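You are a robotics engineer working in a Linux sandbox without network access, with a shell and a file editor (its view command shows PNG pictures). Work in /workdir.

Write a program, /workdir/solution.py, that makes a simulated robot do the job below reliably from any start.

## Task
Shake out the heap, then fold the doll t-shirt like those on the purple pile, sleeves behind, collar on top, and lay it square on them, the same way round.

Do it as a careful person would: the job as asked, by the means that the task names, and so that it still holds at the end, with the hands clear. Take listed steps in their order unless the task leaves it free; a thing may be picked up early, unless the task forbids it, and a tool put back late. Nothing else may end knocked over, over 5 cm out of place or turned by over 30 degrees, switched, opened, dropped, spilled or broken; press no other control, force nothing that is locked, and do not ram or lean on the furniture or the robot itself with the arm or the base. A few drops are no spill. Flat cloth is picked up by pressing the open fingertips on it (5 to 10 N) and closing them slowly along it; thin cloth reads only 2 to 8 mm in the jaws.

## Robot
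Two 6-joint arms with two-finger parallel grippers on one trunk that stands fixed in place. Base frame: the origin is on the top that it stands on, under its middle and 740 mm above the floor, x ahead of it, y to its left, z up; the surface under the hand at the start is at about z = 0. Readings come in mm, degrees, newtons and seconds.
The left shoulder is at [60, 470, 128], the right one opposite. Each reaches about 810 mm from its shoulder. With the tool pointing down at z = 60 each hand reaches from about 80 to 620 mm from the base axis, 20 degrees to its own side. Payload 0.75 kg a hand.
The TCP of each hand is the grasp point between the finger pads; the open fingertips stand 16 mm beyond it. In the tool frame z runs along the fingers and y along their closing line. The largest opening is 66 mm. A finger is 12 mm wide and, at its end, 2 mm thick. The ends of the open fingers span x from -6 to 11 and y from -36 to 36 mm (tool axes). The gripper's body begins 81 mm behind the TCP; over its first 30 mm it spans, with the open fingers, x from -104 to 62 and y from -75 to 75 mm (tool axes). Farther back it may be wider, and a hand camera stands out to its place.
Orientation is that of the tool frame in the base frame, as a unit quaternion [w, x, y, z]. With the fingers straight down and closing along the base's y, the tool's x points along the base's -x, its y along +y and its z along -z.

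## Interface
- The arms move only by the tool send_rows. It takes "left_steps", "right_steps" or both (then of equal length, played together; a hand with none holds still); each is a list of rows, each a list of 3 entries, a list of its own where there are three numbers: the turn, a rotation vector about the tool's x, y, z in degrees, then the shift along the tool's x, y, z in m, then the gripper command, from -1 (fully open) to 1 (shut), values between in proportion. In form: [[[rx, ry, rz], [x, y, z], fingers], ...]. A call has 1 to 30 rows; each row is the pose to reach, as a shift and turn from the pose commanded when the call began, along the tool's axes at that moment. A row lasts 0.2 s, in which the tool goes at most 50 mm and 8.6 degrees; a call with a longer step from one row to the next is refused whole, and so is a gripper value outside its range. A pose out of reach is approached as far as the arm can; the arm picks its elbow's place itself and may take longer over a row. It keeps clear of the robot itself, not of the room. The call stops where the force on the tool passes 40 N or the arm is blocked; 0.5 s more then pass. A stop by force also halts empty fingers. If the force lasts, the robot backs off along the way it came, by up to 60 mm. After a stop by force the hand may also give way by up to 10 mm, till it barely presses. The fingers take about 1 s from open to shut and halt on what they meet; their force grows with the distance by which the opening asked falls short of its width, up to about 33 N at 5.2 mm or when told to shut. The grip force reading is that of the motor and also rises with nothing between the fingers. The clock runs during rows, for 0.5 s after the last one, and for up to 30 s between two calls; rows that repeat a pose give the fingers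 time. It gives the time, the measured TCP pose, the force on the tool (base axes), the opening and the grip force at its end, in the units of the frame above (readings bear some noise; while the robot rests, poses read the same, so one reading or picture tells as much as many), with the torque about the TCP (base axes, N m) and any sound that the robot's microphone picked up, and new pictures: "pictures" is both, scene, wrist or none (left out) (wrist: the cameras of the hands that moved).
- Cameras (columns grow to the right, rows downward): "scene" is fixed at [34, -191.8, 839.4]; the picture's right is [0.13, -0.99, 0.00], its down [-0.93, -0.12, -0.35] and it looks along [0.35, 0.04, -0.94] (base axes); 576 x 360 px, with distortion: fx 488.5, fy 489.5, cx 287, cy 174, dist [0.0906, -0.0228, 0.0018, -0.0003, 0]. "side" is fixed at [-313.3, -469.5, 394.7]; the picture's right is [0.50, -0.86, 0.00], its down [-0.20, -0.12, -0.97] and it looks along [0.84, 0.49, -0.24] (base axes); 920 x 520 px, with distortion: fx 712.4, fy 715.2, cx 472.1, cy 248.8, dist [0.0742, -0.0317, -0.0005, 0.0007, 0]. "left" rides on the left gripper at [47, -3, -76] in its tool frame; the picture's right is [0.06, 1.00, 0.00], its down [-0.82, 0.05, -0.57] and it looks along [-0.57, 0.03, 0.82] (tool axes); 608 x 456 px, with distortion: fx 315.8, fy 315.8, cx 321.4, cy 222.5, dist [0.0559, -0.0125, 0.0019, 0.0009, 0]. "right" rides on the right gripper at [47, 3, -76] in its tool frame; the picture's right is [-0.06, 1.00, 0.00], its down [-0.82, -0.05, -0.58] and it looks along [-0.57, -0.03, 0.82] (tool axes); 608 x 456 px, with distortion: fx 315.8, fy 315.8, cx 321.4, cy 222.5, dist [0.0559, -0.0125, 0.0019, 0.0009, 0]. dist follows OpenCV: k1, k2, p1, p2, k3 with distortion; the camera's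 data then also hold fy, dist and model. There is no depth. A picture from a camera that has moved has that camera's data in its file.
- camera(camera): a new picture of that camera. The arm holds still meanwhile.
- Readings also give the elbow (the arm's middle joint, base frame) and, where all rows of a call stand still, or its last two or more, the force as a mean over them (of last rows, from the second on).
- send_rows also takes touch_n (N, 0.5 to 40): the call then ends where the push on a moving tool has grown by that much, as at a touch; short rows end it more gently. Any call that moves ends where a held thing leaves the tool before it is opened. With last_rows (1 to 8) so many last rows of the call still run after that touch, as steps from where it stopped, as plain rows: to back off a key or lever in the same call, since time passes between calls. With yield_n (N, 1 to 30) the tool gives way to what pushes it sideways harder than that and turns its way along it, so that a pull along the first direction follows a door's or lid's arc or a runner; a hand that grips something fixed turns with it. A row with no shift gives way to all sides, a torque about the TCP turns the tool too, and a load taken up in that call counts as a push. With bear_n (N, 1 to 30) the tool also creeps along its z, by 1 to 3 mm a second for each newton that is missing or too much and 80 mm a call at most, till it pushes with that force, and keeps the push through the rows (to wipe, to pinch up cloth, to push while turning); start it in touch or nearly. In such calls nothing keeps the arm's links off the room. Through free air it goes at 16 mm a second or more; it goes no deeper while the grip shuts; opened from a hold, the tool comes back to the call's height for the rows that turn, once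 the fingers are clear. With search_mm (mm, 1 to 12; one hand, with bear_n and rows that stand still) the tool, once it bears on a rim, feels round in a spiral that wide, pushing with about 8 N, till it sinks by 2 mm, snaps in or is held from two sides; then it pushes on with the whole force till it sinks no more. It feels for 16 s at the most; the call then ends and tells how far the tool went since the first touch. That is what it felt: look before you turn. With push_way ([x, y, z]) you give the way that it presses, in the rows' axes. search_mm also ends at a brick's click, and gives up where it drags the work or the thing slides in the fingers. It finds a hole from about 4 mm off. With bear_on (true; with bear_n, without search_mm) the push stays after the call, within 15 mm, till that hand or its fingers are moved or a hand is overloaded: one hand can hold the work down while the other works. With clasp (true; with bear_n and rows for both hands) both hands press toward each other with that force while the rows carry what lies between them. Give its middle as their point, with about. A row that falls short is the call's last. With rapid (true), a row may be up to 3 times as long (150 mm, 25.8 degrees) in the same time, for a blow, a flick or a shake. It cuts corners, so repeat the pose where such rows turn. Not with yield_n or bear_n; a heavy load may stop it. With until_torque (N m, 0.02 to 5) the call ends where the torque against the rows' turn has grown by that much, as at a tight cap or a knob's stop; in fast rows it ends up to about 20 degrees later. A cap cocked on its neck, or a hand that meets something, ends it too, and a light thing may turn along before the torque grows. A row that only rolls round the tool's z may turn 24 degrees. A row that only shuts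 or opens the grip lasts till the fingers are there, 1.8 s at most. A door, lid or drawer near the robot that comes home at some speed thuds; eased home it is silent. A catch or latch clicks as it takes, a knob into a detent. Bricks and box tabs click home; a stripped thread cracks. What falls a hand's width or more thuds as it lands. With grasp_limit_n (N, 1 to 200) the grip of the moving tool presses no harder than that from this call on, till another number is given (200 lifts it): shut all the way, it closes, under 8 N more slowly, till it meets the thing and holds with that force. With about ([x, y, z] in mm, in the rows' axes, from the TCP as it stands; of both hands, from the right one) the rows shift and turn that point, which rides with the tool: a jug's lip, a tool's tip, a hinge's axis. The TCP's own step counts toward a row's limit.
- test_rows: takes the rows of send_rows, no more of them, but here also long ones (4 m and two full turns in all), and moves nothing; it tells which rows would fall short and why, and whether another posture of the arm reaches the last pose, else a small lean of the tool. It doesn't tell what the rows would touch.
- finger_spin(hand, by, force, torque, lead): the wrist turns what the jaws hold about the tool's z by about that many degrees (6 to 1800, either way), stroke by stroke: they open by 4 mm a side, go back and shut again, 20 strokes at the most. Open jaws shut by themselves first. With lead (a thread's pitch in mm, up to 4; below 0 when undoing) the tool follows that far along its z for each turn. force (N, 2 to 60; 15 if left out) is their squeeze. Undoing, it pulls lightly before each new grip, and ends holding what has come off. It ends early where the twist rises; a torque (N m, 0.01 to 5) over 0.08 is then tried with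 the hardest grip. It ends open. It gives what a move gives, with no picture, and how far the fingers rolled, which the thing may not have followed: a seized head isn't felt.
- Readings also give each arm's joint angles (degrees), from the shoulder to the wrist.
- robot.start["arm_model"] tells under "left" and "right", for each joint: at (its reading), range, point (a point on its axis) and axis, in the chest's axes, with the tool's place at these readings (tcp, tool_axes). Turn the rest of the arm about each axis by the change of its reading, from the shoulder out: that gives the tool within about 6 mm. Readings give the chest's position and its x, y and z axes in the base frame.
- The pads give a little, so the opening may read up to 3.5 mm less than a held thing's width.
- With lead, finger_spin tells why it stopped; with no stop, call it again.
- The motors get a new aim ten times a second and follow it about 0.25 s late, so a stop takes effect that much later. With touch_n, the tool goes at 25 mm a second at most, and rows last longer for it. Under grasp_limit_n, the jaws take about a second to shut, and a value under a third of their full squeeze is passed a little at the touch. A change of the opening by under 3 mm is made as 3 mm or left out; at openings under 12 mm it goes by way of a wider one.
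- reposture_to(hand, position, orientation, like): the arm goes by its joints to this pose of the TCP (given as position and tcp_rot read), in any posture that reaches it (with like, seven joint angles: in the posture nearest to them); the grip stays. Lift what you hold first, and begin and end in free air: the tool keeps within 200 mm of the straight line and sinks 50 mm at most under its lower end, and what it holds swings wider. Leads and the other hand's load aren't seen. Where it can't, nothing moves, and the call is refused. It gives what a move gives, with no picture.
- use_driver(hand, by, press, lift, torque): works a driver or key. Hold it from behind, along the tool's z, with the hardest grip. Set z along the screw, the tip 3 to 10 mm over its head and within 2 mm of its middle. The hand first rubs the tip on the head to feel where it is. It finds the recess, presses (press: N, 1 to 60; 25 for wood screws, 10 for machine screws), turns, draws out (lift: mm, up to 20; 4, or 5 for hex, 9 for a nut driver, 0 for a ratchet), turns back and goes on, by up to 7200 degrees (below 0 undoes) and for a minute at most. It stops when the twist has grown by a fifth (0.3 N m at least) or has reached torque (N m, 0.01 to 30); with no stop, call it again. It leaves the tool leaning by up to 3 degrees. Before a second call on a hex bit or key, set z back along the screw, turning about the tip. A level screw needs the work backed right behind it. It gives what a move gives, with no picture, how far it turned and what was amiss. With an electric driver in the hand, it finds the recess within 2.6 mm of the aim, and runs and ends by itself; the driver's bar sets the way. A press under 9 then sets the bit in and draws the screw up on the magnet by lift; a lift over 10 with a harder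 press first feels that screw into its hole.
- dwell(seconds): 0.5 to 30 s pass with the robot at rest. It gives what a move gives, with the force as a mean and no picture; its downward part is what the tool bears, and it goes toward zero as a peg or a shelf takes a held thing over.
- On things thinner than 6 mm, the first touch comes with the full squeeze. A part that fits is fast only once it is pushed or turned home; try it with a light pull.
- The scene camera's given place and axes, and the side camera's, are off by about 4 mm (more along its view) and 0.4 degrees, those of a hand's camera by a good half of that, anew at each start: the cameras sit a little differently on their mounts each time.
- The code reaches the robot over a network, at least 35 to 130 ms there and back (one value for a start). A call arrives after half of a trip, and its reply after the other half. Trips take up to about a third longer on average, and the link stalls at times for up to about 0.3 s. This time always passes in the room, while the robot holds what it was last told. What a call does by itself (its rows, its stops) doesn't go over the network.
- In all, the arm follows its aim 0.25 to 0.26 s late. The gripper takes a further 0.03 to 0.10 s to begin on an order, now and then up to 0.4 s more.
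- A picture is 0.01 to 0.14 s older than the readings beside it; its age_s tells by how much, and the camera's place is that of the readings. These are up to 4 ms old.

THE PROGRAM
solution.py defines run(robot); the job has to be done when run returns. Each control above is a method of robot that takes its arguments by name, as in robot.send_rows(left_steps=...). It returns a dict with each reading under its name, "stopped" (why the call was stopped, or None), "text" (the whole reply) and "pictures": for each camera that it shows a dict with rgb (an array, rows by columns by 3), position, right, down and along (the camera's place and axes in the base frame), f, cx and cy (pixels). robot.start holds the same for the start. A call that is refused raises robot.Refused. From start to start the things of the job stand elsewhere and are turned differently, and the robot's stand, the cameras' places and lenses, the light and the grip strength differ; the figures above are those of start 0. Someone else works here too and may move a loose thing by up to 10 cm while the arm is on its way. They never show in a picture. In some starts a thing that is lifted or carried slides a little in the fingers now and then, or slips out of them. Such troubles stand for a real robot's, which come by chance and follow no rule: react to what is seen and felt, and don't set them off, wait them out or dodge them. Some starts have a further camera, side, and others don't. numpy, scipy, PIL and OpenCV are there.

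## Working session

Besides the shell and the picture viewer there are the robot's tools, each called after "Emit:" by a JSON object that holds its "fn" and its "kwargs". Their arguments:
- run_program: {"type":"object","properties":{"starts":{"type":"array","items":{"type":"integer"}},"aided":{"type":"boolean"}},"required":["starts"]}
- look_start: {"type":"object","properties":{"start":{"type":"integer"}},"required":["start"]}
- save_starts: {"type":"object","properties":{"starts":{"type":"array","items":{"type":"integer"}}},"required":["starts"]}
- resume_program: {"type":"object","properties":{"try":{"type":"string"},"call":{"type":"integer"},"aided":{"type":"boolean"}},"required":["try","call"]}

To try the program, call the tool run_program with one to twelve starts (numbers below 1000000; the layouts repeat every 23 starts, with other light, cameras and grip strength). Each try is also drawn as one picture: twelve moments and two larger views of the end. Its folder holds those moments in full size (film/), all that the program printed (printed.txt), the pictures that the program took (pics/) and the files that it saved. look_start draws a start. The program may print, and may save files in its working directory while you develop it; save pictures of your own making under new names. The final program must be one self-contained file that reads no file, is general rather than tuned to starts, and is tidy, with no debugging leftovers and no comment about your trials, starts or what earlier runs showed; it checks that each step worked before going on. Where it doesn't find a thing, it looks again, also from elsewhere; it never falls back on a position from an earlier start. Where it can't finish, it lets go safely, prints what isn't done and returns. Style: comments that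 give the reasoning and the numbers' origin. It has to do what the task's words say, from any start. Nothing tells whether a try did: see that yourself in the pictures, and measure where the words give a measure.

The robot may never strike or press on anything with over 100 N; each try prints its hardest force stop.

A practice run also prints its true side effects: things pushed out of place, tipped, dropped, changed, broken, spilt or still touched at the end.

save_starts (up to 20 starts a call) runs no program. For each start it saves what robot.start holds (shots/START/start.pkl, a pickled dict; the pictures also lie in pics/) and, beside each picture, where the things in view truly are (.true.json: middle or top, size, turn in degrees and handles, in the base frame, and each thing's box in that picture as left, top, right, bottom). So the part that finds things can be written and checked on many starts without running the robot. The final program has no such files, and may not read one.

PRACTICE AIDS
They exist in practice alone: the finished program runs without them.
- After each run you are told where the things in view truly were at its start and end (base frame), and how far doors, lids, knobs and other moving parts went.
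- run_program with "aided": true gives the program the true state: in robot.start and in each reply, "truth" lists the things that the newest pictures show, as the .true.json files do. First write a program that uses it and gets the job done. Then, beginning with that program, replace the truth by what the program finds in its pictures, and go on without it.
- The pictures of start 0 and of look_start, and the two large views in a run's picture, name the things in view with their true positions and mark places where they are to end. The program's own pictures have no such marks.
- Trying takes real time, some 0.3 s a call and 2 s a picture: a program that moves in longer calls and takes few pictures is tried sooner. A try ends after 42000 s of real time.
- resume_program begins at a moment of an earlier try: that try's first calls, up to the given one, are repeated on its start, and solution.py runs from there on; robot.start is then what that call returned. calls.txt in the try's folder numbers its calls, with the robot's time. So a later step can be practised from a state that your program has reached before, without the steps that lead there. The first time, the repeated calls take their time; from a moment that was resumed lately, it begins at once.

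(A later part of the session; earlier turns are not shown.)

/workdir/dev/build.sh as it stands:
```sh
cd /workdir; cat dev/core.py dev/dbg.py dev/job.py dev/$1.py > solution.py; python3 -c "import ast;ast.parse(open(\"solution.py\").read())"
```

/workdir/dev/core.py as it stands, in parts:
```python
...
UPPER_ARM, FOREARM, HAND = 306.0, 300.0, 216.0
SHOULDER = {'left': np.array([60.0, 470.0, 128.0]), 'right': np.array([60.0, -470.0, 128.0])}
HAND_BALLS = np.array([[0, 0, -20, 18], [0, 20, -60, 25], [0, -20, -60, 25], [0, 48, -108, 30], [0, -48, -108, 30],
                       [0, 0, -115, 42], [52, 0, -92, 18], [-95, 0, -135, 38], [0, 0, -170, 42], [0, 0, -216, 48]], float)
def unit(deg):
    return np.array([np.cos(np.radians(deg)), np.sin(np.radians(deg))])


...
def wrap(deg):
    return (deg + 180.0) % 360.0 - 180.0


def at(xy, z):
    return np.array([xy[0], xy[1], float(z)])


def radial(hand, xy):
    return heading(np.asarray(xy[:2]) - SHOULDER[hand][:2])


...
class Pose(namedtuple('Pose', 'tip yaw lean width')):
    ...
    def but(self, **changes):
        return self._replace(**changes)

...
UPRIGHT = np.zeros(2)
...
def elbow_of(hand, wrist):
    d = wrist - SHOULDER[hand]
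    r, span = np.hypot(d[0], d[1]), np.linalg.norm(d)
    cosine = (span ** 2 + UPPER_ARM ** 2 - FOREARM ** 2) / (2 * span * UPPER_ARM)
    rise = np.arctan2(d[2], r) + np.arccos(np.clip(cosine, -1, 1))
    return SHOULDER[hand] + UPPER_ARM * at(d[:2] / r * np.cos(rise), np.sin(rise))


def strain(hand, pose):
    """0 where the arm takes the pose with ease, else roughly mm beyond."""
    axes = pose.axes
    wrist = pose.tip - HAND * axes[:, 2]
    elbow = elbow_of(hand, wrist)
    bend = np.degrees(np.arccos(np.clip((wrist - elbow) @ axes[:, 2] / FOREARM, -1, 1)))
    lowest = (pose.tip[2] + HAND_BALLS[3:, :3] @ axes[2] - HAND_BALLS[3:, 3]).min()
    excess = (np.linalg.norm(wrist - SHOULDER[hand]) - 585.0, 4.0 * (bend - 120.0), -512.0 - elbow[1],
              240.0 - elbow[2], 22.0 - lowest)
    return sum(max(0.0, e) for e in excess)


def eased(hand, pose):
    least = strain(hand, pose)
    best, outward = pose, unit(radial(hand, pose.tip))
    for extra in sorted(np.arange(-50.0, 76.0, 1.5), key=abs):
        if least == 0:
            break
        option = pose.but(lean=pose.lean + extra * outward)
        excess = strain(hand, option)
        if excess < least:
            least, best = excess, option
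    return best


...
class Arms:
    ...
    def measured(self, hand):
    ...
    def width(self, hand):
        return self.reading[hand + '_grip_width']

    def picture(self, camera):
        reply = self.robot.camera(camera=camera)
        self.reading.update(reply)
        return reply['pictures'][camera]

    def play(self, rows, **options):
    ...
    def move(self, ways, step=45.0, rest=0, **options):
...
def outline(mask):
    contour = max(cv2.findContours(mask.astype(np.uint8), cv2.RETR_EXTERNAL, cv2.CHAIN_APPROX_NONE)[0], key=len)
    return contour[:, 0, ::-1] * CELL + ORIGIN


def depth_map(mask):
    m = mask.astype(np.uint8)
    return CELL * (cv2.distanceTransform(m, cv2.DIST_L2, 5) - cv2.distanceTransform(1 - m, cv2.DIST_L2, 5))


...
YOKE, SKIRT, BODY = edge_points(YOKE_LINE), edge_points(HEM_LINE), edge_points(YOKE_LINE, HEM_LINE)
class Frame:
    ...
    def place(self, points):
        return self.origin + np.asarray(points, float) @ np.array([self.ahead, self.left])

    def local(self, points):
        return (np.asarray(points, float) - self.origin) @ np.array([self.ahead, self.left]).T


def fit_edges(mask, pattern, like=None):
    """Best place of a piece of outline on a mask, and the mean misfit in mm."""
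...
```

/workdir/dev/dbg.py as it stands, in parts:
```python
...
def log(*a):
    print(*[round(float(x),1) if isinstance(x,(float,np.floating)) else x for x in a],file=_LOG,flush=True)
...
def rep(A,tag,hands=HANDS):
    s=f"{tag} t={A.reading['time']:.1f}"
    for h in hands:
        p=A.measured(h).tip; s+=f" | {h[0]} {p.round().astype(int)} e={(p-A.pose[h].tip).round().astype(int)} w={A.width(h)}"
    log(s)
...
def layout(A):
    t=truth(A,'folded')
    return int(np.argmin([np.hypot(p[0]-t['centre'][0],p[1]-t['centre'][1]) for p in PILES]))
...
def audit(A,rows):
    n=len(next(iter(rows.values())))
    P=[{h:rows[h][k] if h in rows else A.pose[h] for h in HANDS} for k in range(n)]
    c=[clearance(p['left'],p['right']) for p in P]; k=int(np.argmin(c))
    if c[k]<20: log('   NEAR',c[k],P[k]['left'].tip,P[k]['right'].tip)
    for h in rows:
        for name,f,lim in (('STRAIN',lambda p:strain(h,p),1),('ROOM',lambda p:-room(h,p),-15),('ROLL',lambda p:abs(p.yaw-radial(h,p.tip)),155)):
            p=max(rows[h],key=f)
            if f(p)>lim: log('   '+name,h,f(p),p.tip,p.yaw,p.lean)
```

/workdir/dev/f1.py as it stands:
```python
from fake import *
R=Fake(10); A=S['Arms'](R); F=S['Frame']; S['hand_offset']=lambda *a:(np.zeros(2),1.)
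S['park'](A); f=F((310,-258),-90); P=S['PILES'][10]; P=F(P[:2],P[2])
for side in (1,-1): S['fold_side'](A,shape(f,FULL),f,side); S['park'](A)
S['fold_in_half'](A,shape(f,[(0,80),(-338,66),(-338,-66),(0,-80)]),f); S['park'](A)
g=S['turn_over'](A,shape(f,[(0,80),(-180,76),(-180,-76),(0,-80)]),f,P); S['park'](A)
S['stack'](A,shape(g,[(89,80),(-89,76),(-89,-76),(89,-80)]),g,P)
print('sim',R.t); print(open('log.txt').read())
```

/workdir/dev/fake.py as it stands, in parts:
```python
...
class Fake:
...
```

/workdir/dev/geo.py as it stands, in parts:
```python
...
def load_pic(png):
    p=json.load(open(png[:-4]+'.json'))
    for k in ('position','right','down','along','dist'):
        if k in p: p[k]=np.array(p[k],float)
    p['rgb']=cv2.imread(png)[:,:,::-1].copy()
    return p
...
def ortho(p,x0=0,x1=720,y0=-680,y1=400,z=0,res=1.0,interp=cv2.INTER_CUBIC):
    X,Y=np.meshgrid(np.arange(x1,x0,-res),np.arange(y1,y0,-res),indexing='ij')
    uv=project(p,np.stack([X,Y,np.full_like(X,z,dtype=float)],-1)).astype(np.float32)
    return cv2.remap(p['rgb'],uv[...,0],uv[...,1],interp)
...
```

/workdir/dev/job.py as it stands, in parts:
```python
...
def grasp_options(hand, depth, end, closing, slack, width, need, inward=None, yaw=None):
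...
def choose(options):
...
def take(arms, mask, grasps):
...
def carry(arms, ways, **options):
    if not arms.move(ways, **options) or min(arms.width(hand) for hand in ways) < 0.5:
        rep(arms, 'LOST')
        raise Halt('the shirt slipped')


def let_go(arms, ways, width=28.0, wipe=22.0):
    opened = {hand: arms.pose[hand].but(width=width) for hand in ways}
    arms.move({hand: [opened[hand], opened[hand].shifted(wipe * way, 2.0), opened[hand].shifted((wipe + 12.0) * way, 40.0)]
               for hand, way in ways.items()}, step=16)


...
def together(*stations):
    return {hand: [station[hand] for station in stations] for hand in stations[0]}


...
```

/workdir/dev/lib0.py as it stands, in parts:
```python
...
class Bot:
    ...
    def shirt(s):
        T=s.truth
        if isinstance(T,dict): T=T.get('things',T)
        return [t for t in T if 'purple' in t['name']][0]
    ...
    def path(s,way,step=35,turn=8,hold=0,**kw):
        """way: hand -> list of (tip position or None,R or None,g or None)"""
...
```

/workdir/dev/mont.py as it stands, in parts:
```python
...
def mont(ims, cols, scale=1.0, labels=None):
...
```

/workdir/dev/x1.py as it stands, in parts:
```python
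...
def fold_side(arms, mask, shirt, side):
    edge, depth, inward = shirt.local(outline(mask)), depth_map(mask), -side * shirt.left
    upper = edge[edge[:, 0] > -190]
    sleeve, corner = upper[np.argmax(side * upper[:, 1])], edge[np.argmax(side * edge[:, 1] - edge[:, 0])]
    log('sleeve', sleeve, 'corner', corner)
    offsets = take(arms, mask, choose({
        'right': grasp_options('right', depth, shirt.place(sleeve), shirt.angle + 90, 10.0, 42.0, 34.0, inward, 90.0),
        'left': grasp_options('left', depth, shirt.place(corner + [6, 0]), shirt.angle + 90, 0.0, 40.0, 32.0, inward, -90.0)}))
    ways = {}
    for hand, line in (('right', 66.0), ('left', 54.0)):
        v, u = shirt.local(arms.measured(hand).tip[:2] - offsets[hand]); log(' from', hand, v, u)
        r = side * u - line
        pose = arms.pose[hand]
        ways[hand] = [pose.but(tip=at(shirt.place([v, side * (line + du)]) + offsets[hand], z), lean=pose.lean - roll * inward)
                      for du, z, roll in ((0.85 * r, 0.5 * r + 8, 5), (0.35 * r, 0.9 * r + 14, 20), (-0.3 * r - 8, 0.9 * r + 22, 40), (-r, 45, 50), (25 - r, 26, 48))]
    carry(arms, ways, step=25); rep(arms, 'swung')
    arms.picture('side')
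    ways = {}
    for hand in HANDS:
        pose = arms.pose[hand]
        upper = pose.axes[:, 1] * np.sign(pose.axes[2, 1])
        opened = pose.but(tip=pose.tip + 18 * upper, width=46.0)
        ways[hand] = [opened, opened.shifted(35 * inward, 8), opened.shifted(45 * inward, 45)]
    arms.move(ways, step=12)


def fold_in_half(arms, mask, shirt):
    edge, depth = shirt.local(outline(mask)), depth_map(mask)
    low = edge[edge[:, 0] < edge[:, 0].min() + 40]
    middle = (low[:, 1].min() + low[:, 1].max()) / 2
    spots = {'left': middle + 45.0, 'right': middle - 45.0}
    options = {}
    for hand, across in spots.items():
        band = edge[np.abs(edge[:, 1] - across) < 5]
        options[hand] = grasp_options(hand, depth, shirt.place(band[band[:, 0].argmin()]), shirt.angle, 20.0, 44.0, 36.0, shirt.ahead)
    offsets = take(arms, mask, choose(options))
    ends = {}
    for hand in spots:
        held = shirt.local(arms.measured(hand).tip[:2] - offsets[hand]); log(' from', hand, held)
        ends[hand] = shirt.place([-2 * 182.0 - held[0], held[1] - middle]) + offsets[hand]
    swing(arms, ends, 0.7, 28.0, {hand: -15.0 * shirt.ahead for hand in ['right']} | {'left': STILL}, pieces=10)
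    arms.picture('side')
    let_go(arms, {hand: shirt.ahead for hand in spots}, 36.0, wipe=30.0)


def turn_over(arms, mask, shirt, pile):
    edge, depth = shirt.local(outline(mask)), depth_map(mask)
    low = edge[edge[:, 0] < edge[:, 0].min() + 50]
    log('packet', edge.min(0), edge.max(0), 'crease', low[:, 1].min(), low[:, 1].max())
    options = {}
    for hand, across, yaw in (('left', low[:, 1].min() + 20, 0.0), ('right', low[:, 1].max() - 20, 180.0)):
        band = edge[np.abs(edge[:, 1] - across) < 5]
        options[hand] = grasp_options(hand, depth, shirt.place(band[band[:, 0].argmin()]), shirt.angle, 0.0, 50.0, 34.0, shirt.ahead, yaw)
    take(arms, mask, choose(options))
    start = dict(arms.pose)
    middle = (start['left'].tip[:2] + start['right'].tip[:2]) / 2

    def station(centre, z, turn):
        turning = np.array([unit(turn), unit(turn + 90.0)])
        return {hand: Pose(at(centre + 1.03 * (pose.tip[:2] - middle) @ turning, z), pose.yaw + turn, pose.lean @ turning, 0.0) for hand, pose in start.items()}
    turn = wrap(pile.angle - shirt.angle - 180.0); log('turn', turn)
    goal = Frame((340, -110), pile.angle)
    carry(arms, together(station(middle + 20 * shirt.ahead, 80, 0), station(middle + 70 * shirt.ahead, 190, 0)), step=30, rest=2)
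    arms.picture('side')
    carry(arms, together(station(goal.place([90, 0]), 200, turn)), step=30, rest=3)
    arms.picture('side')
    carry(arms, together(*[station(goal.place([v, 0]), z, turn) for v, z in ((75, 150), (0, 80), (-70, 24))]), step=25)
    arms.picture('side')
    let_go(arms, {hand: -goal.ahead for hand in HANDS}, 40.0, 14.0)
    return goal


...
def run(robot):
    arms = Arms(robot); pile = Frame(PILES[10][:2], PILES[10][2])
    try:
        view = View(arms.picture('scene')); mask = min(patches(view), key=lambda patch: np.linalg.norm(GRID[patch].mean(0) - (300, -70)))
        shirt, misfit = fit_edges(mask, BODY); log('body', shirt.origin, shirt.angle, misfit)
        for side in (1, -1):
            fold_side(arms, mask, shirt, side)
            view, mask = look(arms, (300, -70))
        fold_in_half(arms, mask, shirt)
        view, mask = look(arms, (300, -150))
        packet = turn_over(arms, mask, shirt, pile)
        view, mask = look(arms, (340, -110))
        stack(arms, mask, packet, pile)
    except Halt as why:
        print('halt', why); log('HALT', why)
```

```bash
cd /workdir && cat runs/015_start10/log.txt | cut -c1-200 && python3 - <<'E'
import sys,glob
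sys.path.insert(0,'dev')
from geo import *; from mont import mont
d='runs/015_start10/pics/'
ims=[ortho(load_pic(f),130,490,-310,130,3,0.9)[:,:,::-1] for f in sorted(glob.glob(d+'*scene.png'))[-3:]]
ims+=[cv2.imread(f)[120:520,100:590] for f in sorted(glob.glob(d+'*side.png'))[-3:]]
ims=[(255*(im/255.)**.7).astype(np.uint8) for im in ims]
cv2.imwrite('view/a.png',mont(ims,3,1))
E
```

```text
body [ 309.6 -258. ] -90.0 2.1
sleeve [-108.   184.4] corner [-334.   126.4]
 grasp left [424.  66.] -90.0 [  0. -15.] 14.3
 grasp right [ 472. -150.] 90.0 [-0. 20.] 24.5
 offset left [-4. -0.] 96.3
 offset right [-0. 20.] 94.8
pinch t=74.5 | l [411  70   2] e=[13  2  7] w=3.2 | r [ 461 -134    9] e=[12 -2  7] w=4.0
 from right -104.0 151.4
 from left -328.0 105.4
   NEAR 19.8 [308.2  70.   45. ] [ 290.2 -134.    45. ]
swung t=78.1 | l [336  76  22] e=[ 3  6 -4] w=3.2 | r [ 318 -141   21] e=[ 3 -7 -5] w=4.0
LOOK oc=[[175, 82, 12], [319, 91, 15], [360, -120, 13], [146, -132, 17]] neck=[315, -244, 2] open=0.66 top=38.0
sleeve [-130.  -169.6] corner [-340.  -129.6]
 grasp left [192.  70.] -90.0 [ -0. -20.] 14.9
 grasp right [ 162. -126.] 90.0 [ 0. 25.] 24.2
 offset left [-4. -2.] 97.4
 offset right [-4.  8.] 87.3
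pinch t=93.0 | l [209  72   3] e=[2 1 7] w=4.0 | r [ 179 -121    7] e=[1 0 7] w=4.8
 from right -129.1 -126.6
 from left -332.1 -96.9
swung t=96.0 | l [274  78  18] e=[ 5  5 -8] w=3.6 | r [ 279 -125   24] e=[ 4 -4 -2] w=4.4
LOOK oc=[[276, 81, 28], [323, 92, 15], [358, -119, 13], [258, -148, 28]] neck=[309, -241, 2] open=0.44 top=35.0
 grasp left [358.  74.] -10.0 [-14.8   2.6] 20.5
 grasp right [272.  70.] 0.0 [40.  0.] 23.0
 offset left [-0.  4.] 97.2
 offset right [-8. -8.] 93.4
pinch t=110.9 | l [352  67   1] e=[0 8 7] w=4.4 | r [279  41  -1] e=[16  4  7] w=2.8
 from left [-320.9   42.3]
 from right [-307.   -22.3]
swung t=115.6 | l [ 344 -203   26] e=[-5  8 -4] w=4.0 | r [ 295 -211   27] e=[19 -2  0] w=2.6
   STRAIN left 32.8 [ 348.5 -240.9   31.4] -10.0 [ 11.5 -59.6]
   STRAIN left 9.4 [ 348.5 -252.9   80. ] -10.0 [ 16.2 -71.7]
LOOK oc=[[320, -273, 13], [330, -274, 24], [361, -155, 9], [254, -178, 24]] neck=[302, -267, 2] open=0.24 top=52.0
packet [-140.   -75.6] [26.  74.4] crease -69.6 74.4
HALT the shirt lies out of reach
```

View /workdir/view/a.png

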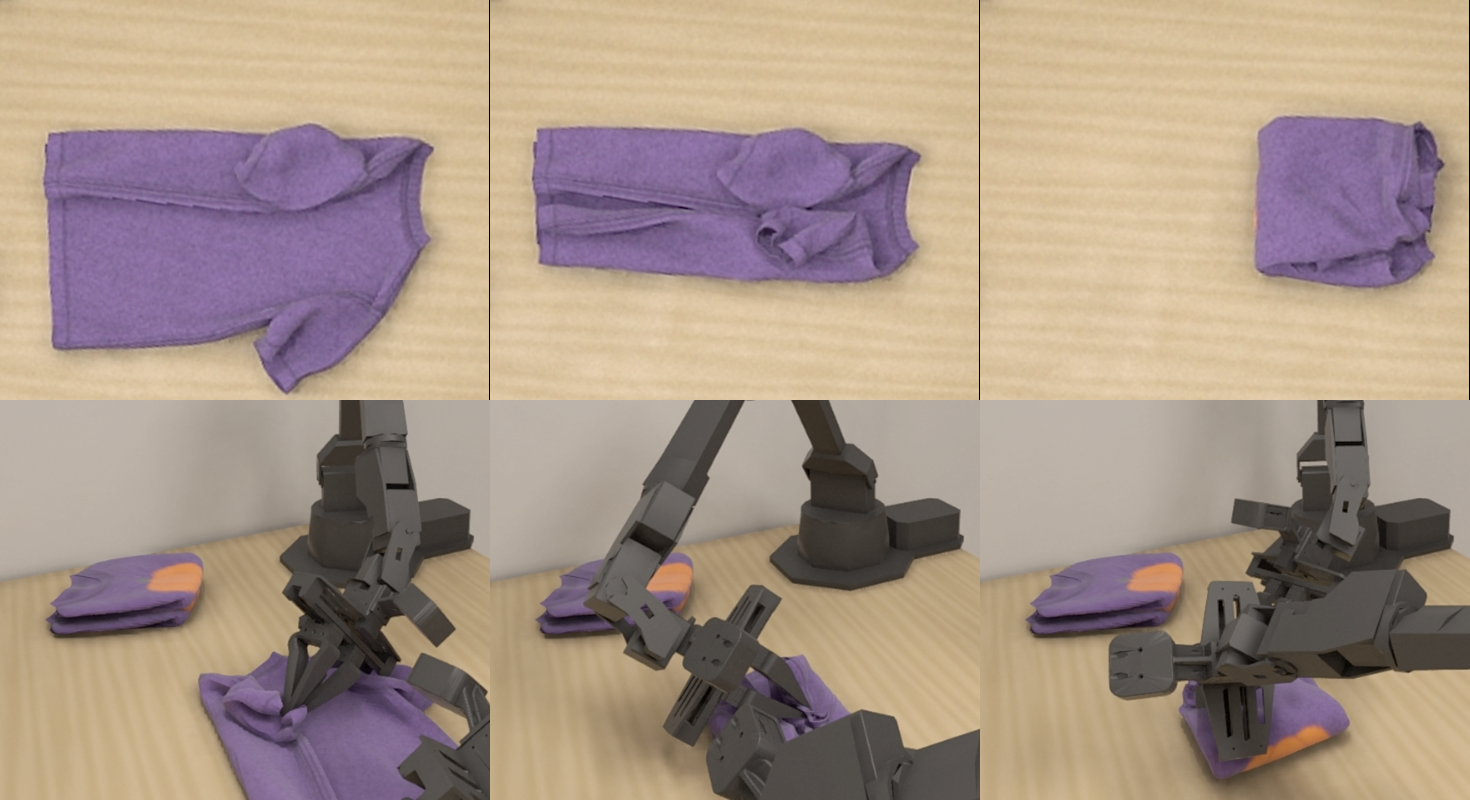

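```bash
cd /workdir
python3 - <<'E'
s=open('/workdir/dev/x1.py').read()
s=s.replace("(('right', 66.0), ('left', 54.0))","(('right', 81.0), ('left', 70.0))")
a=s.index("def fold_in_half"); b=s.index("def turn_over")
s=s[:a]+'''def fold_in_half(arms, mask, shirt):
    edge, depth = shirt.local(outline(mask)), depth_map(mask)
    low = edge[edge[:, 0] < edge[:, 0].min() + 40]
    log('strip', edge.min(0), edge.max(0), 'hem', low[:, 1].min(), low[:, 1].max())
    spots = {'left': low[:, 1].max() - 20.0, 'right': low[:, 1].min() + 20.0}
    options = {}
    for hand, across in spots.items():
        band = edge[np.abs(edge[:, 1] - across) < 5]
        options[hand] = grasp_options(hand, depth, shirt.place(band[band[:, 0].argmin()]), shirt.angle, 0.0, 42.0, 34.0, shirt.ahead)
    offsets = take(arms, mask, choose(options))
    ways = {}
    for hand in spots:
        pose = arms.pose[hand]
        v, u = shirt.local(arms.measured(hand).tip[:2] - offsets[hand]); log(' from', hand, v, u)
        line = edge[:, 0].max() - 168.0
        r, line = line - v, line - 55.0
        roll = 35.0 if hand == 'right' else 0.0
        ways[hand] = [pose.but(tip=at(shirt.place([line + dv, u]) + offsets[hand], z), lean=pose.lean - part * roll * shirt.ahead)
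                      for dv, z, part in ((-r + 30, 30, 0), (-r + 8, 45, 0), (-0.7 * r, 0.55 * r, 0), (-0.2 * r, 0.8 * r, 0.3), (0.3 * r, 0.7 * r, 0.7), (0.7 * r, 0.4 * r, 1), (r - 40, 34, 1))]
    carry(arms, ways, step=25); rep(arms, 'swung')
    arms.picture('side')
    let_go(arms, {hand: shirt.ahead for hand in spots}, 40.0, wipe=30.0)


'''+s[b:]
s=s.replace("low[:, 1].max() - 20, 180.0)","low[:, 1].max() - 20, 0.0)")
s=s.replace('''    turn = wrap(pile.angle - shirt.angle - 180.0); log('turn', turn)
    goal = Frame((340, -110), pile.angle)
''','''    goal = Frame((350, -110), max(pile.angle, -5.0))
    turn = wrap(goal.angle - shirt.angle - 180.0); log('turn', turn)
''')
open('/workdir/dev/x1.py','w').write(s)
s=open('/workdir/dev/f1.py').read()
s=s.replace("(-338,66),(-338,-66)","(-338,76),(-338,-76)").replace("g=S['turn_over']","f=F((310,-200),-90); g=S['turn_over']")
open('/workdir/dev/f1.py','w').write(s)
E
sh dev/build.sh x1 && cd dev && python3 f1.py | cut -c1-170 | tail -28
```

```text
 from left -330.8 -97.0
swung t=31.2 | l [242  73  33] e=[0 0 7] w=3 | r [ 285 -185   33] e=[0 0 7] w=3
strip [-338.  -80.] [ 0. 80.] hem -76.0 76.0
 grasp left [370.  66.] 0.0 [-5. -0.] 16.0
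 grasp right [258.  66.] 0.0 [35.  0.] 19.7
 offset left [0. 0.] 100.0
 offset right [0. 0.] 100.0
pinch t=45.2 | l [368  47  10] e=[0 0 7] w=3 | r [257  42  10] e=[0 0 7] w=3
 from left -305.4 58.2
 from right -300.2 -53.0
swung t=49.2 | l [ 368 -132   41] e=[0 0 7] w=3 | r [ 257 -127   41] e=[0 0 7] w=3
packet [-180.  -80.] [ 0. 80.] crease -78.0 78.0
 grasp left [256. -26.] -0.0 [35. -0.] 15.7
 grasp right [372. -26.] -0.0 [-5.  0.] 12.0
 offset left [0. 0.] 100.0
 offset right [0. 0.] 100.0
pinch t=61.8 | l [255 -48  10] e=[0 0 7] w=3 | r [370 -53  10] e=[0 0 7] w=3
turn -95.0
   NEAR 13.9 [342.9 -90.8 194.6] [ 399.6 -148.1  194.6]
packet [-90.6 -81.2] [90.3 80.7] -79.5
 grasp right [ 342.9 -175.2] -5.0 [ 5.  -0.4] 15.5
 offset right [0. 0.] 100.0
pinch t=83.0 | r [ 343 -150   10] e=[0 0 7] w=3
held 38.6
laid t=90.6 | r [ 361 -518   67] e=[0 0 7] w=3
   ROOM right -13.1 [ 351.4 -542.4  100. ] -22.0 [0. 0.]
END 
```

```bash
cd /workdir && python3 - <<'E'
s=open('/workdir/dev/x1.py').read()
s=s.replace("    carry(arms, together(station(goal.place([90, 0]), 200, turn)), step=30, rest=3)",
"    over = middle + 70 * shirt.ahead\n    carry(arms, together(*[station(over + part * (goal.place([90, 0]) - over), 195, part * turn) for part in (0.25, 0.5, 0.75, 1.0)]), step=30, rest=3)")
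open('/workdir/dev/x1.py','w').write(s)
E
sh dev/build.sh x1 && cd dev && python3 f1.py | cut -c1-170 | grep -E "NEAR|ROOM|ROLL|STRAIN|rror|END"
```

```text
   ROOM right -13.1 [ 351.4 -542.4  100. ] -22.0 [0. 0.]
END 
```

Emit:
{"fn": "resume_program", "kwargs": {"try": "014_start10", "call": 28, "aided": true}}

```text
start 10: the program ran to its end; ended at 115 s after 27 calls; force stops 0; side effects: doll tee is still touched; picture: runs/016_start10/film.png
truly, at the start (base frame, mm): purple doll t-shirt middle [326.0, -125.0, 21.0], its own corners (two of the hem, then the upper outer ends) [[254.0, -195.0, 2.0], [306.0, -188.0, 21.0], [407.0, -218.0, 3.0], [302.0, -28.0, 1.0]], the middle of its top edge [407.0, -167.0, 8.0], 27% lying open; scrap tray middle [235.0, 200.0, 11.0], turned -86.0 degrees; folded doll t-shirt middle [377.0, -479.0, 30.0], turned -112.0 degrees; folded doll t-shirt middle [385.0, -483.0, 10.0], turned -115.0 degrees
truly, at the end (base frame, mm): purple doll t-shirt middle [312.0, -94.0, 18.0], its own corners (two of the hem, then the upper outer ends) [[261.0, -135.0, 68.0], [362.0, -114.0, 58.0], [387.0, -62.0, 12.0], [304.0, -127.0, 16.0]], the middle of its top edge [325.0, -196.0, 2.0], 30% lying open; scrap tray middle [235.0, 200.0, 11.0], turned -86.0 degrees; folded doll t-shirt middle [385.0, -483.0, 10.0], turned -115.0 degrees; folded doll t-shirt middle [377.0, -479.0, 30.0], turned -112.0 degrees; blue eye middle [314.0, 317.0, 64.0], turned -90.0 degrees
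halt the shirt slipped
```

```bash
cd /workdir && cat > dev/sheet.py <<'E'
"""sheet.py run nscene nside [res box crop]: last rectified scene pictures and last side pictures of a try"""
import sys,glob
sys.path.insert(0,'/workdir/dev')
from geo import *; from mont import mont
d=f'/workdir/runs/{sys.argv[1]}/pics/'; a,b=int(sys.argv[2]),int(sys.argv[3])
res=float(sys.argv[4]) if len(sys.argv)>4 else 1.2
box=eval(sys.argv[5]) if len(sys.argv)>5 else (130,530,-310,130)
crop=eval(sys.argv[6]) if len(sys.argv)>6 else (20,560,30,520)
fs=sorted(glob.glob(d+'*scene.png'))[-a:] if a else []; gs=sorted(glob.glob(d+'*side.png'))[-b:] if b else []
ims=[ortho(load_pic(f),*box,3,res)[:,:,::-1] for f in fs]
w=int((box[3]-box[2])/res)
ims+=[cv2.resize(cv2.imread(f)[crop[2]:crop[3],crop[0]:crop[1]],(w,w*(crop[3]-crop[2])//(crop[1]-crop[0])),interpolation=cv2.INTER_AREA) for f in gs]
ims=[(255*(im/255.)**.7).astype(np.uint8) for im in ims]
cv2.imwrite('/workdir/view/a.png',mont(ims,4,1,[f[f.rindex('/')+1:][:3] for f in fs+gs]))
E
cat runs/016_start10/log.txt | cut -c1-200 | grep -v -E "grasp|offset"; python3 dev/sheet.py 016_start10 4 8
```

```text
body [ 309.6 -258. ] -90.0 2.1
sleeve [-108.   184.4] corner [-334.   126.4]
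pinch t=74.5 | l [411  70   2] e=[13  2  7] w=3.6 | r [ 461 -134   10] e=[13 -2  7] w=4.0
 from right -104.2 151.6
 from left -327.9 105.5
   NEAR 19.9 [340.1  69.9  45. ] [ 320.  -133.8   45. ]
swung t=77.8 | l [367  75  22] e=[ 2  5 -4] w=3.2 | r [ 347 -140   21] e=[ 2 -6 -5] w=3.6
LOOK oc=[[174, 82, 12], [366, 94, 15], [383, -112, 12], [146, -132, 17]] neck=[316, -244, 2] open=0.73 top=38.0
sleeve [-128.  -169.6] corner [-340.  -129.6]
pinch t=92.9 | l [207  73   3] e=[2 2 7] w=3.2 | r [ 178 -121    7] e=[ 2 -2  7] w=4.6
 from right -127.2 -125.6
 from left -332.6 -96.5
swung t=95.7 | l [241  78  21] e=[ 6  5 -5] w=3.2 | r [ 246 -124   26] e=[ 4 -3  0] w=4.0
LOOK oc=[[251, 80, 21], [367, 94, 15], [382, -112, 12], [295, -168, 15]] neck=[311, -241, 2] open=0.56 top=38.0
strip [-350.   -87.6] [-4.  90.4] hem -77.6 82.4
pinch t=110.5 | l [377  68   1] e=[1 6 7] w=3.6 | r [259  43   0] e=[12  3  7] w=7.2
 from left -321.7 67.8
 from right -307.2 -42.3
   TEXT right hand out of reach, approached as far as the arm can: row 21 (row 21: joint 6 at its end (1 is at the shoulder); short by 8.0 mm and 0.0 degrees)
LOST t=115.3 | l [ 373 -126   40] e=[0 0 0] w=3.2 | r [ 272 -135   48] e=[0 0 0] w=6.4
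HALT the shirt slipped
```

View /workdir/view/a.png

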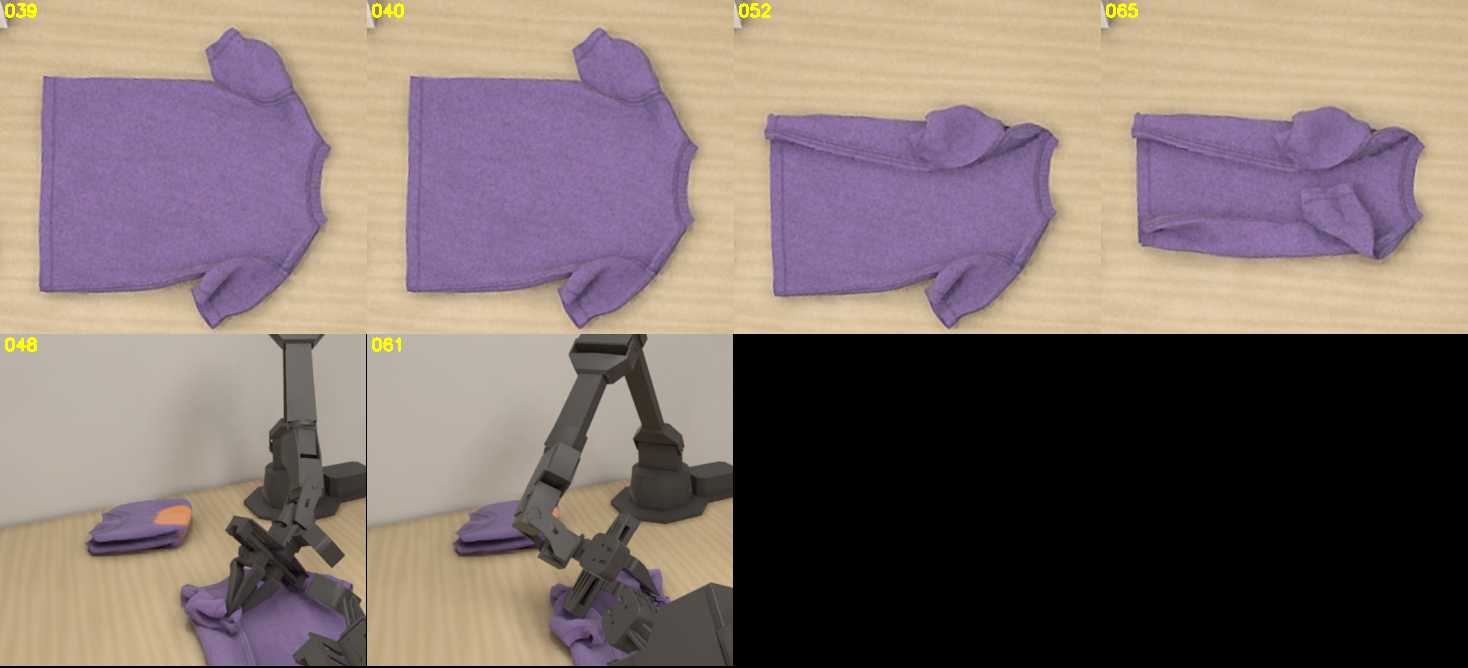

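```bash
cd /workdir && python3 - <<'E'
import pickle,numpy as np
s=pickle.load(open('shots/0/start.pkl','rb'))
print([k for k in s])
m=s['arm_model']['right']
for k,v in m.items():
    if isinstance(v,list) and isinstance(v[0],dict):
        for j in v: print(j)
    else: print(k,v)
E
tail -3 runs/016_start10/calls.txt; ls runs/016_start10
```

```text
['stopped', 'text', 'time', 'left_position', 'left_tcp_rot', 'left_contact_force', 'left_wrist_torque', 'left_grip_width', 'left_grasp_force', 'left_joint angles', 'left_elbow', 'right_position', 'right_tcp_rot', 'right_contact_force', 'right_wrist_torque', 'right_grip_width', 'right_grasp_force', 'right_joint angles', 'right_elbow', 'chest position', 'chest axes', 'pictures', 'arm_model']
at [36.1, -10.72, 0.0, 80.51, -0.04, 111.03, 35.98]
range [[-175.0, 175.0], [-104.0, 70.0], [0.0, 0.0], [2.0, 178.0], [-175.0, 175.0], [-105.0, 126.0], [-175.0, 175.0]]
point [[60.0, -470.0, -48.0], [60.0, -470.0, 0.0], [60.0, -470.0, 0.0], [62.2, -468.4, 305.9], [213.8, -357.8, 375.0], [289.6, -302.5, 409.6], [288.5, -303.5, 304.8]]
axis [[0.0, 0.0, 1.0], [-0.5893, 0.8079, 0.0], [0.0, 0.0, 0.0], [-0.5893, 0.8079, 0.0], [0.7582, 0.5529, 0.3456], [-0.5891, 0.8081, -0.0006], [-0.011, -0.0088, -0.9999]]
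slides [False, False, False, False, False, False, False]
tcp [287.5, -304.3, 209.8]
tool_axes [[-0.9999, -0.0011, 0.0103], [-0.0012, 1.0, -0.0088], [-0.0102, -0.0088, -0.9999]]
53 107.1 s send_rows
54 110.5 s send_rows
55 115.3 s send_rows
calls.txt
film
film.png
log.txt
pics
printed.txt
solution.py
```

```bash
cd /workdir && python3 - <<'E'
s=open('dev/core.py').read()
a=s.index("def strain"); b=s.index("def eased")
s=s[:a]+'''def wrist_angles(hand, pose):
    """Forearm roll, wrist bend and tool roll in degrees, and how far the tool dips under the forearm's line."""
    _, closing, along = pose.axes.T
    wrist = pose.tip - HAND * along
    forearm = (wrist - elbow_of(hand, wrist)) / FOREARM
    hinge = at(unit(radial(hand, wrist) + 90.0), 0.0)
    dip, swerve = along @ np.cross(hinge, forearm), along @ hinge
    hinge = np.cross(forearm, along)
    return np.degrees([np.arctan2(swerve, dip), np.arccos(np.clip(along @ forearm, -1, 1)),
                       np.arctan2(np.cross(hinge, closing) @ along, hinge @ closing), np.arcsin(np.clip(dip, -1, 1))])


def strain(hand, pose):
    """0 where the arm takes the pose with ease, else roughly mm beyond."""
    axes = pose.axes
    wrist = pose.tip - HAND * axes[:, 2]
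    elbow = elbow_of(hand, wrist)
    _, bend, _, dip = wrist_angles(hand, pose)
    lowest = (pose.tip[2] + HAND_BALLS[3:, :3] @ axes[2] - HAND_BALLS[3:, 3]).min()
    excess = (np.linalg.norm(wrist - SHOULDER[hand]) - 585.0, 4.0 * (bend - 120.0), 4.0 * (15.0 - dip), -512.0 - elbow[1],
              240.0 - elbow[2], 22.0 - lowest)
    return sum(max(0.0, e) for e in excess)


'''+s[b:]
open('dev/core.py','w').write(s)
s=open('dev/dbg.py').read()
s=s.replace("abs(p.yaw-radial(h,p.tip)),155)","abs(wrist_angles(h,p)[2]),155)")
s=s.replace('''w={A.width(h)}"''','''w={A.width(h)} j={np.round(A.reading[h+'_joint angles'][4:]).astype(int)}{wrist_angles(h,A.pose[h])[:3].round().astype(int)}"''')
open('dev/dbg.py','w').write(s)
E
sh dev/build.sh x1 && cd dev && python3 - <<'E'
from fake import *
P=S['Pose']
for lean in [(35,0),(35,15),(35,35),(25,25)]:
    p=P(np.array([257.,-135,40]),0.,np.array(lean,float),0); print(lean,S['wrist_angles']('right',p),S['eased']('right',p).lean)
R=Fake(0);A=S['Arms'](R)
for h in ('left','right'): print(S['wrist_angles'](h,A.pose[h]),R.start[h+'_joint angles'])
E
python3 f1.py | cut -c1-170 | grep -E "NEAR|ROOM|ROLL|STRAIN|rror|END|swung|laid"
```

```text
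(35, 0) [-45.9  51.3 107.9  32.9] [35.  0.]
(35, 15) [-59.7  34.3 123.1  16.5] [35. 15.]
(35, 35) [-122.3   22.1 -174.1  -11.6] [26.4 20.3]
(25, 25) [-47.2  16.6 108.5  11.2] [23.2 22. ]
[  0.1 108.6 -63.1  71.4] [63.5, 36.7, 0.0, 35.6, 0.0, 108.6, 63.1]
[ -0. 111.  36.  69.] [36.1, -10.7, 0.0, 80.5, 0.0, 111.0, 36.0]
swung t=14.0 | l [381  72  33] e=[0 0 7] w=3 j=[  0 119  64][ 64  42 -23] | r [ 338 -183   33] e=[0 0 7] w=3 j=[  0 111  36][-64  38  14]
   NEAR 19.6 [393.8  72.9  38.7] [ 351.8 -180.5   37.5]
   NEAR 19.6 [348.8  72.9  83.7] [ 306.8 -180.5   82.5]
swung t=31.2 | l [242  73  33] e=[0 0 7] w=3 j=[  0 119  64][-40  91  54] | r [ 285 -185   33] e=[0 0 7] w=3 j=[  0 111  36][ 32  91 -57]
swung t=49.2 | l [ 368 -132   41] e=[0 0 7] w=3 j=[  0 119  64][ -6  54 -59] | r [ 257 -127   41] e=[0 0 7] w=3 j=[  0 111  36][-47  23 110]
laid t=91.0 | r [ 361 -518   67] e=[0 0 7] w=3 j=[  0 111  36][ 0 59 13]
   ROOM right -13.1 [ 351.4 -542.4  100. ] -22.0 [0. 0.]
END 
```

```bash
cd /workdir && sed -n 46,52p runs/016_start10/calls.txt && python3 - <<'E'
s=open('dev/x1.py').read()
a=s.index("        shirt, misfit = fit_edges(mask, BODY)"); b=s.index("        fold_in_half(arms, mask, shirt)\n")
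s=s[:a]+"        shirt = Frame((309.6, -258), -90)\n"+s[b:]
s=s.replace("roll = 35.0 if","roll = 15.0 if")
open('dev/x1.py','w').write(s)
E
sh dev/build.sh x1
```

```text
46 95.8 s camera
47 98.4 s send_rows
48 102.2 s send_rows
49 102.2 s camera
50 106.1 s send_rows
51 106.1 s camera
52 106.2 s camera
```

Emit:
{"fn": "resume_program", "kwargs": {"try": "016_start10", "call": 49, "aided": true}}

```text
start 10: the program ran to its end; ended at 165 s after 41 calls; force stops 0; side effects: none; picture: runs/017_start10/film.png
truly, at the start (base frame, mm): purple doll t-shirt middle [326.0, -125.0, 21.0], its own corners (two of the hem, then the upper outer ends) [[254.0, -195.0, 2.0], [306.0, -188.0, 21.0], [407.0, -218.0, 3.0], [302.0, -28.0, 1.0]], the middle of its top edge [407.0, -167.0, 8.0], 27% lying open; scrap tray middle [235.0, 200.0, 11.0], turned -86.0 degrees; folded doll t-shirt middle [377.0, -479.0, 30.0], turned -112.0 degrees; folded doll t-shirt middle [385.0, -483.0, 10.0], turned -115.0 degrees
truly, at the end (base frame, mm): purple doll t-shirt middle [393.0, -397.0, 33.0], its own corners (two of the hem, then the upper outer ends) [[405.0, -226.0, 3.0], [410.0, -405.0, 10.0], [322.0, -516.0, 58.0], [442.0, -351.0, 8.0]], the middle of its top edge [482.0, -462.0, 27.0], 39% lying open; blue eye middle [314.0, 317.0, 64.0], turned -90.0 degrees; scrap tray middle [235.0, 200.0, 11.0], turned -86.0 degrees; leaflet middle [589.0, 335.0, 133.0], turned -90.0 degrees; folded doll t-shirt middle [375.0, -489.0, 30.0], turned -109.0 degrees; folded doll t-shirt middle [384.0, -490.0, 10.0], turned -112.0 degrees
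```

```bash
cd /workdir; cat runs/017_start10/log.txt | cut -c1-220 | grep -v -E "grasp"; python3 dev/sheet.py 017_start10 3 9 1.2 "(150,550,-560,-0)" "(20,520,100,520)"
```

```text
strip [-350.   -87.6] [-4.  90.4] hem -77.6 82.4
 offset left [-0.  4.] 96.4
 offset right [-6. -6.] 94.2
pinch t=110.6 | l [378  65   1] e=[2 3 7] w=4.2 j=[ 7 78 48][ -8  79 -47] | r [267  43  -1] e=[18  3  7] w=6.8 j=[-36  64  95][-33  63  96]
 from left -318.7 68.1
 from right -307.4 -36.6
swung t=115.7 | l [ 376 -128   27] e=[-2  5 -7] w=4.0 j=[11 54 55][-12  55 -55] | r [ 282 -135   36] e=[15 -3  2] w=6.6 j=[-52  30 112][-50  30 111]
LOOK oc=[[275, -168, 8], [379, -161, 27], [383, -64, 10], [301, -130, 11]] neck=[318, -196, 2] open=0.31 top=47.0
packet [-238.   -83.6] [-50.   92.4] crease -83.6 86.4
 offset left [-0. -4.] 98.2
 offset right [-6. 10.] 94.7
pinch t=129.3 | l [255 -63  14] e=[ 2 -1  7] w=7.4 j=[-34  69  93][ 32  69 -92] | r [375 -42   2] e=[ 5 10  7] w=6.4 j=[ 6 79 49][ 8 80 48]
turn -95.0
LOOK oc=[[378, -37, 3], [301, -213, 9], [294, -191, 27], [371, -90, 7]] neck=[431, -110, 2] open=0.36 top=46.0
packet [-119.7 -114.6] [ 87.9 101.8] -89.0
 offset right [-4.  2.] 92.6
pinch t=152.2 | r [ 332 -156    6] e=[11 -4  7] w=5.6 j=[-8 52 62][-5 51 61]
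held 39.5
laid t=159.9 | r [ 366 -514   64] e=[5 3 4] w=3.2 j=[ 0 59 14][ 0 59 13]
   ROOM right -13.9 [ 351.7 -541.6  100. ] -22.0 [0. 0.]
END oc=[[405, -226, 3], [410, -405, 10], [322, -516, 58], [442, -351, 8]] neck=[482, -462, 27] open=0.39 top=73.0
```

View /workdir/view/a.png

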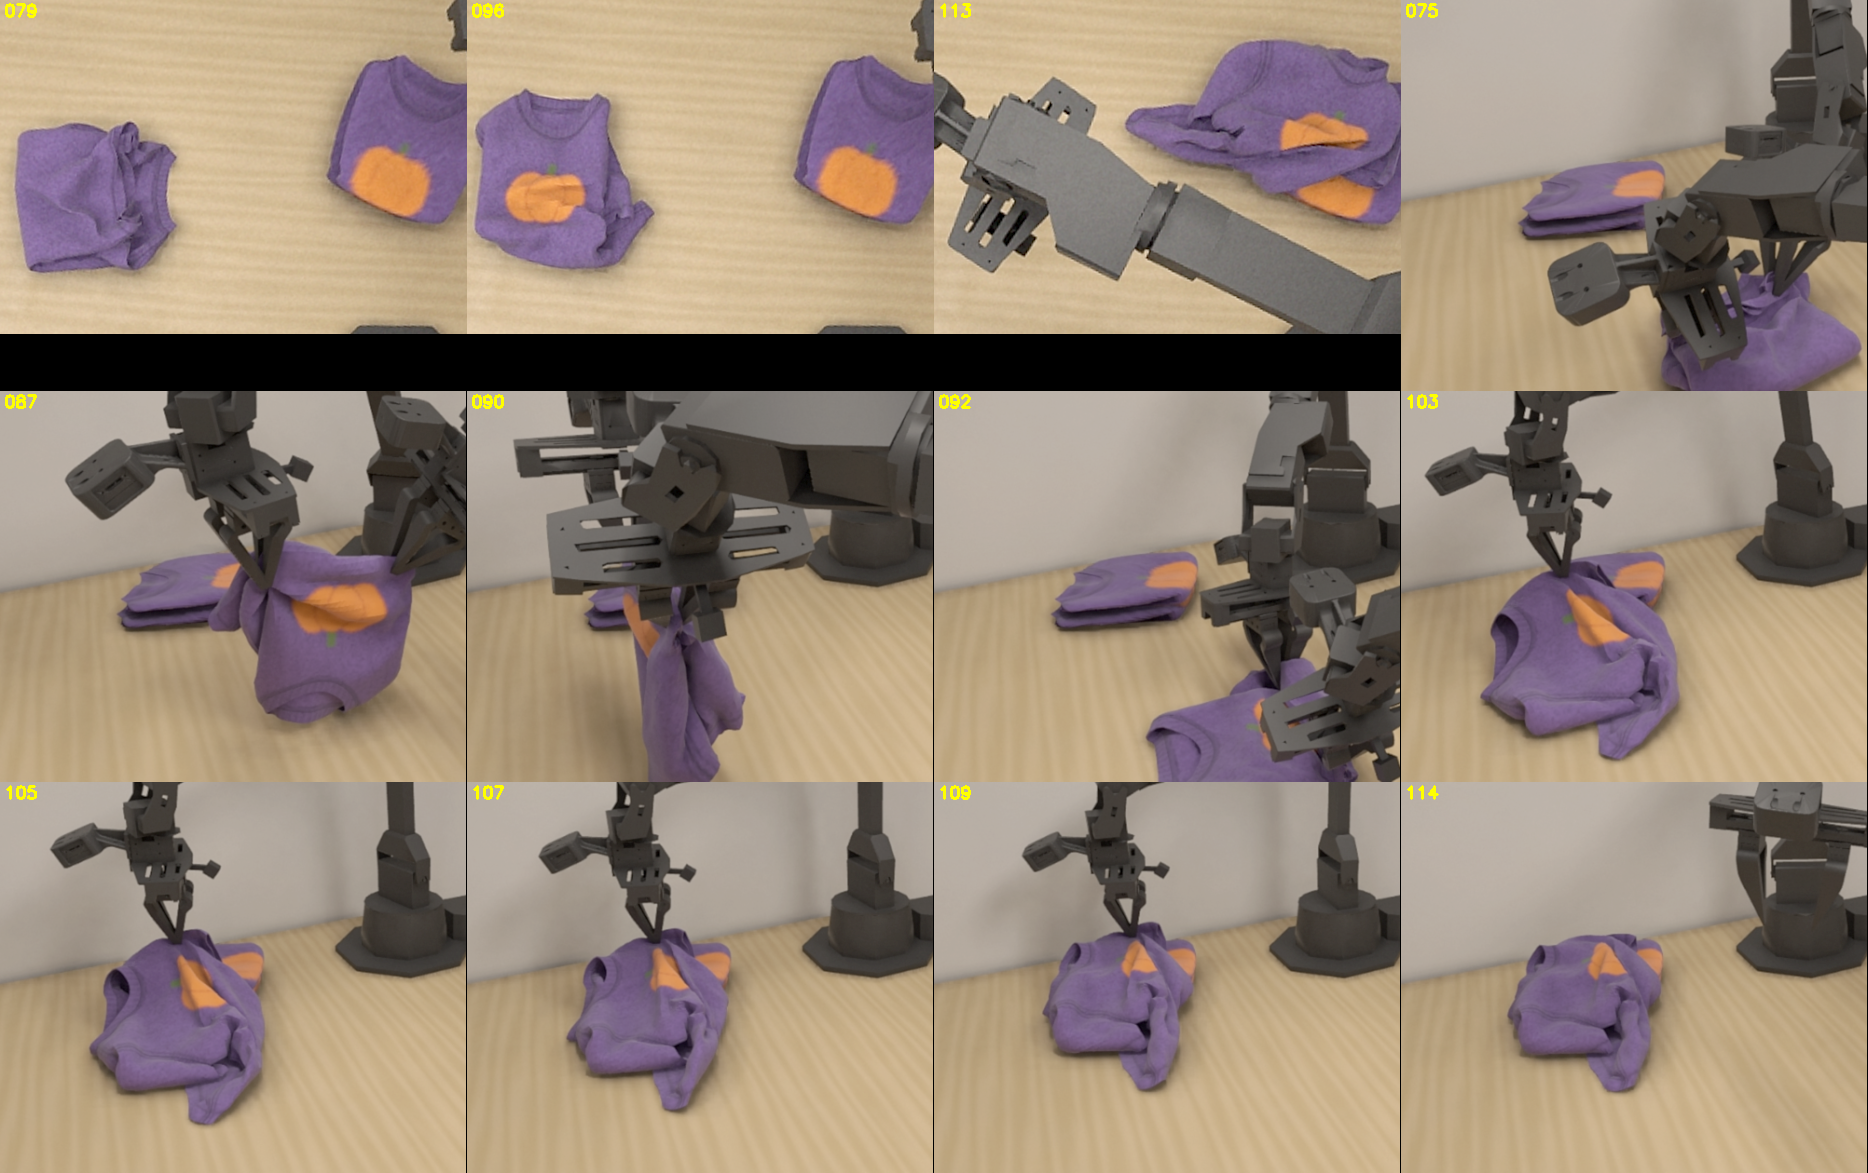

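```bash
cd /workdir
cat > dev/x2.py <<'E'
def piles(arms):
    arms.picture('scene')
    T=arms.reading['truth']; T=T.get('things',T) if isinstance(T,dict) else T
    T=sorted([t for t in T if 'folded' in t['name']],key=lambda t:-t['centre'][2])
    log('PILES',[(t['centre'],t['yaw']+90) for t in T])
    return Frame(T[0]['centre'][:2],T[0]['yaw']+90)
def run(robot):
    arms = Arms(robot); n = layout(arms); pile = piles(arms); how=n%3; log('how',how)
    goal = Frame(pile.place([40,70]), pile.angle+(20 if pile.angle<0 else -20)); log('goal',goal.origin,goal.angle)
    def between(a,b,k): return Frame(a.origin+k*(b.origin-a.origin),a.angle+k*wrap(b.angle-a.angle))
    if how<2:
        def on(f,z): return Pose(at(f.origin,z),f.angle+90,UPRIGHT,66.0)
        arms.move({'right':[on(pile,130),on(pile,52)]})
        force=(3.0,8.0)[how]
        arms.play({'right':[on(pile,52)]*6},bear_n=force); rep(arms,'pressed',['right']); z=arms.pose['right'].tip[2]
        arms.play({'right':[on(between(pile,goal,k),z) for k in np.linspace(0,1,11)[1:]]+[on(goal,z)]},bear_n=force); rep(arms,'slid',['right'])
        arms.move({'right':[on(goal,120)]})
    else:
        def hook(f,z,gap): return Pose(at(f.place([0,-81.5-gap]),z),f.angle+90,-14*f.left,66.0)
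        goal=Frame(pile.place([0,90]),pile.angle); log('goal',goal.origin,goal.angle)
        arms.move({'right':[hook(pile,120,0),hook(pile,70,28),hook(pile,14,28)]}); rep(arms,'down',['right'])
        arms.move({'right':[hook(goal,14,12)]},step=15); rep(arms,'slid',['right']); log(arms.reading['right_contact_force'])
        arms.move({'right':[hook(goal,14,30),hook(goal,120,30)]})
    now=piles(arms)
    def push(f,z,gap): return Pose(at(f.place([0,81.5+gap]),z),f.angle+90,-30*f.left,66.0)
    arms.move({'right':[push(now,130,30),push(now,12,30)]}); rep(arms,'down',['right'])
    arms.move({'right':[push(between(now,pile,k),12,3) for k in np.linspace(0,1,5)]},step=15); rep(arms,'pushed',['right']); log(arms.reading['right_contact_force'])
    arms.move({'right':[push(pile,12,30),push(pile,130,30)]})
    piles(arms)
E
sh dev/build.sh x2
```

```text
(no output)
```

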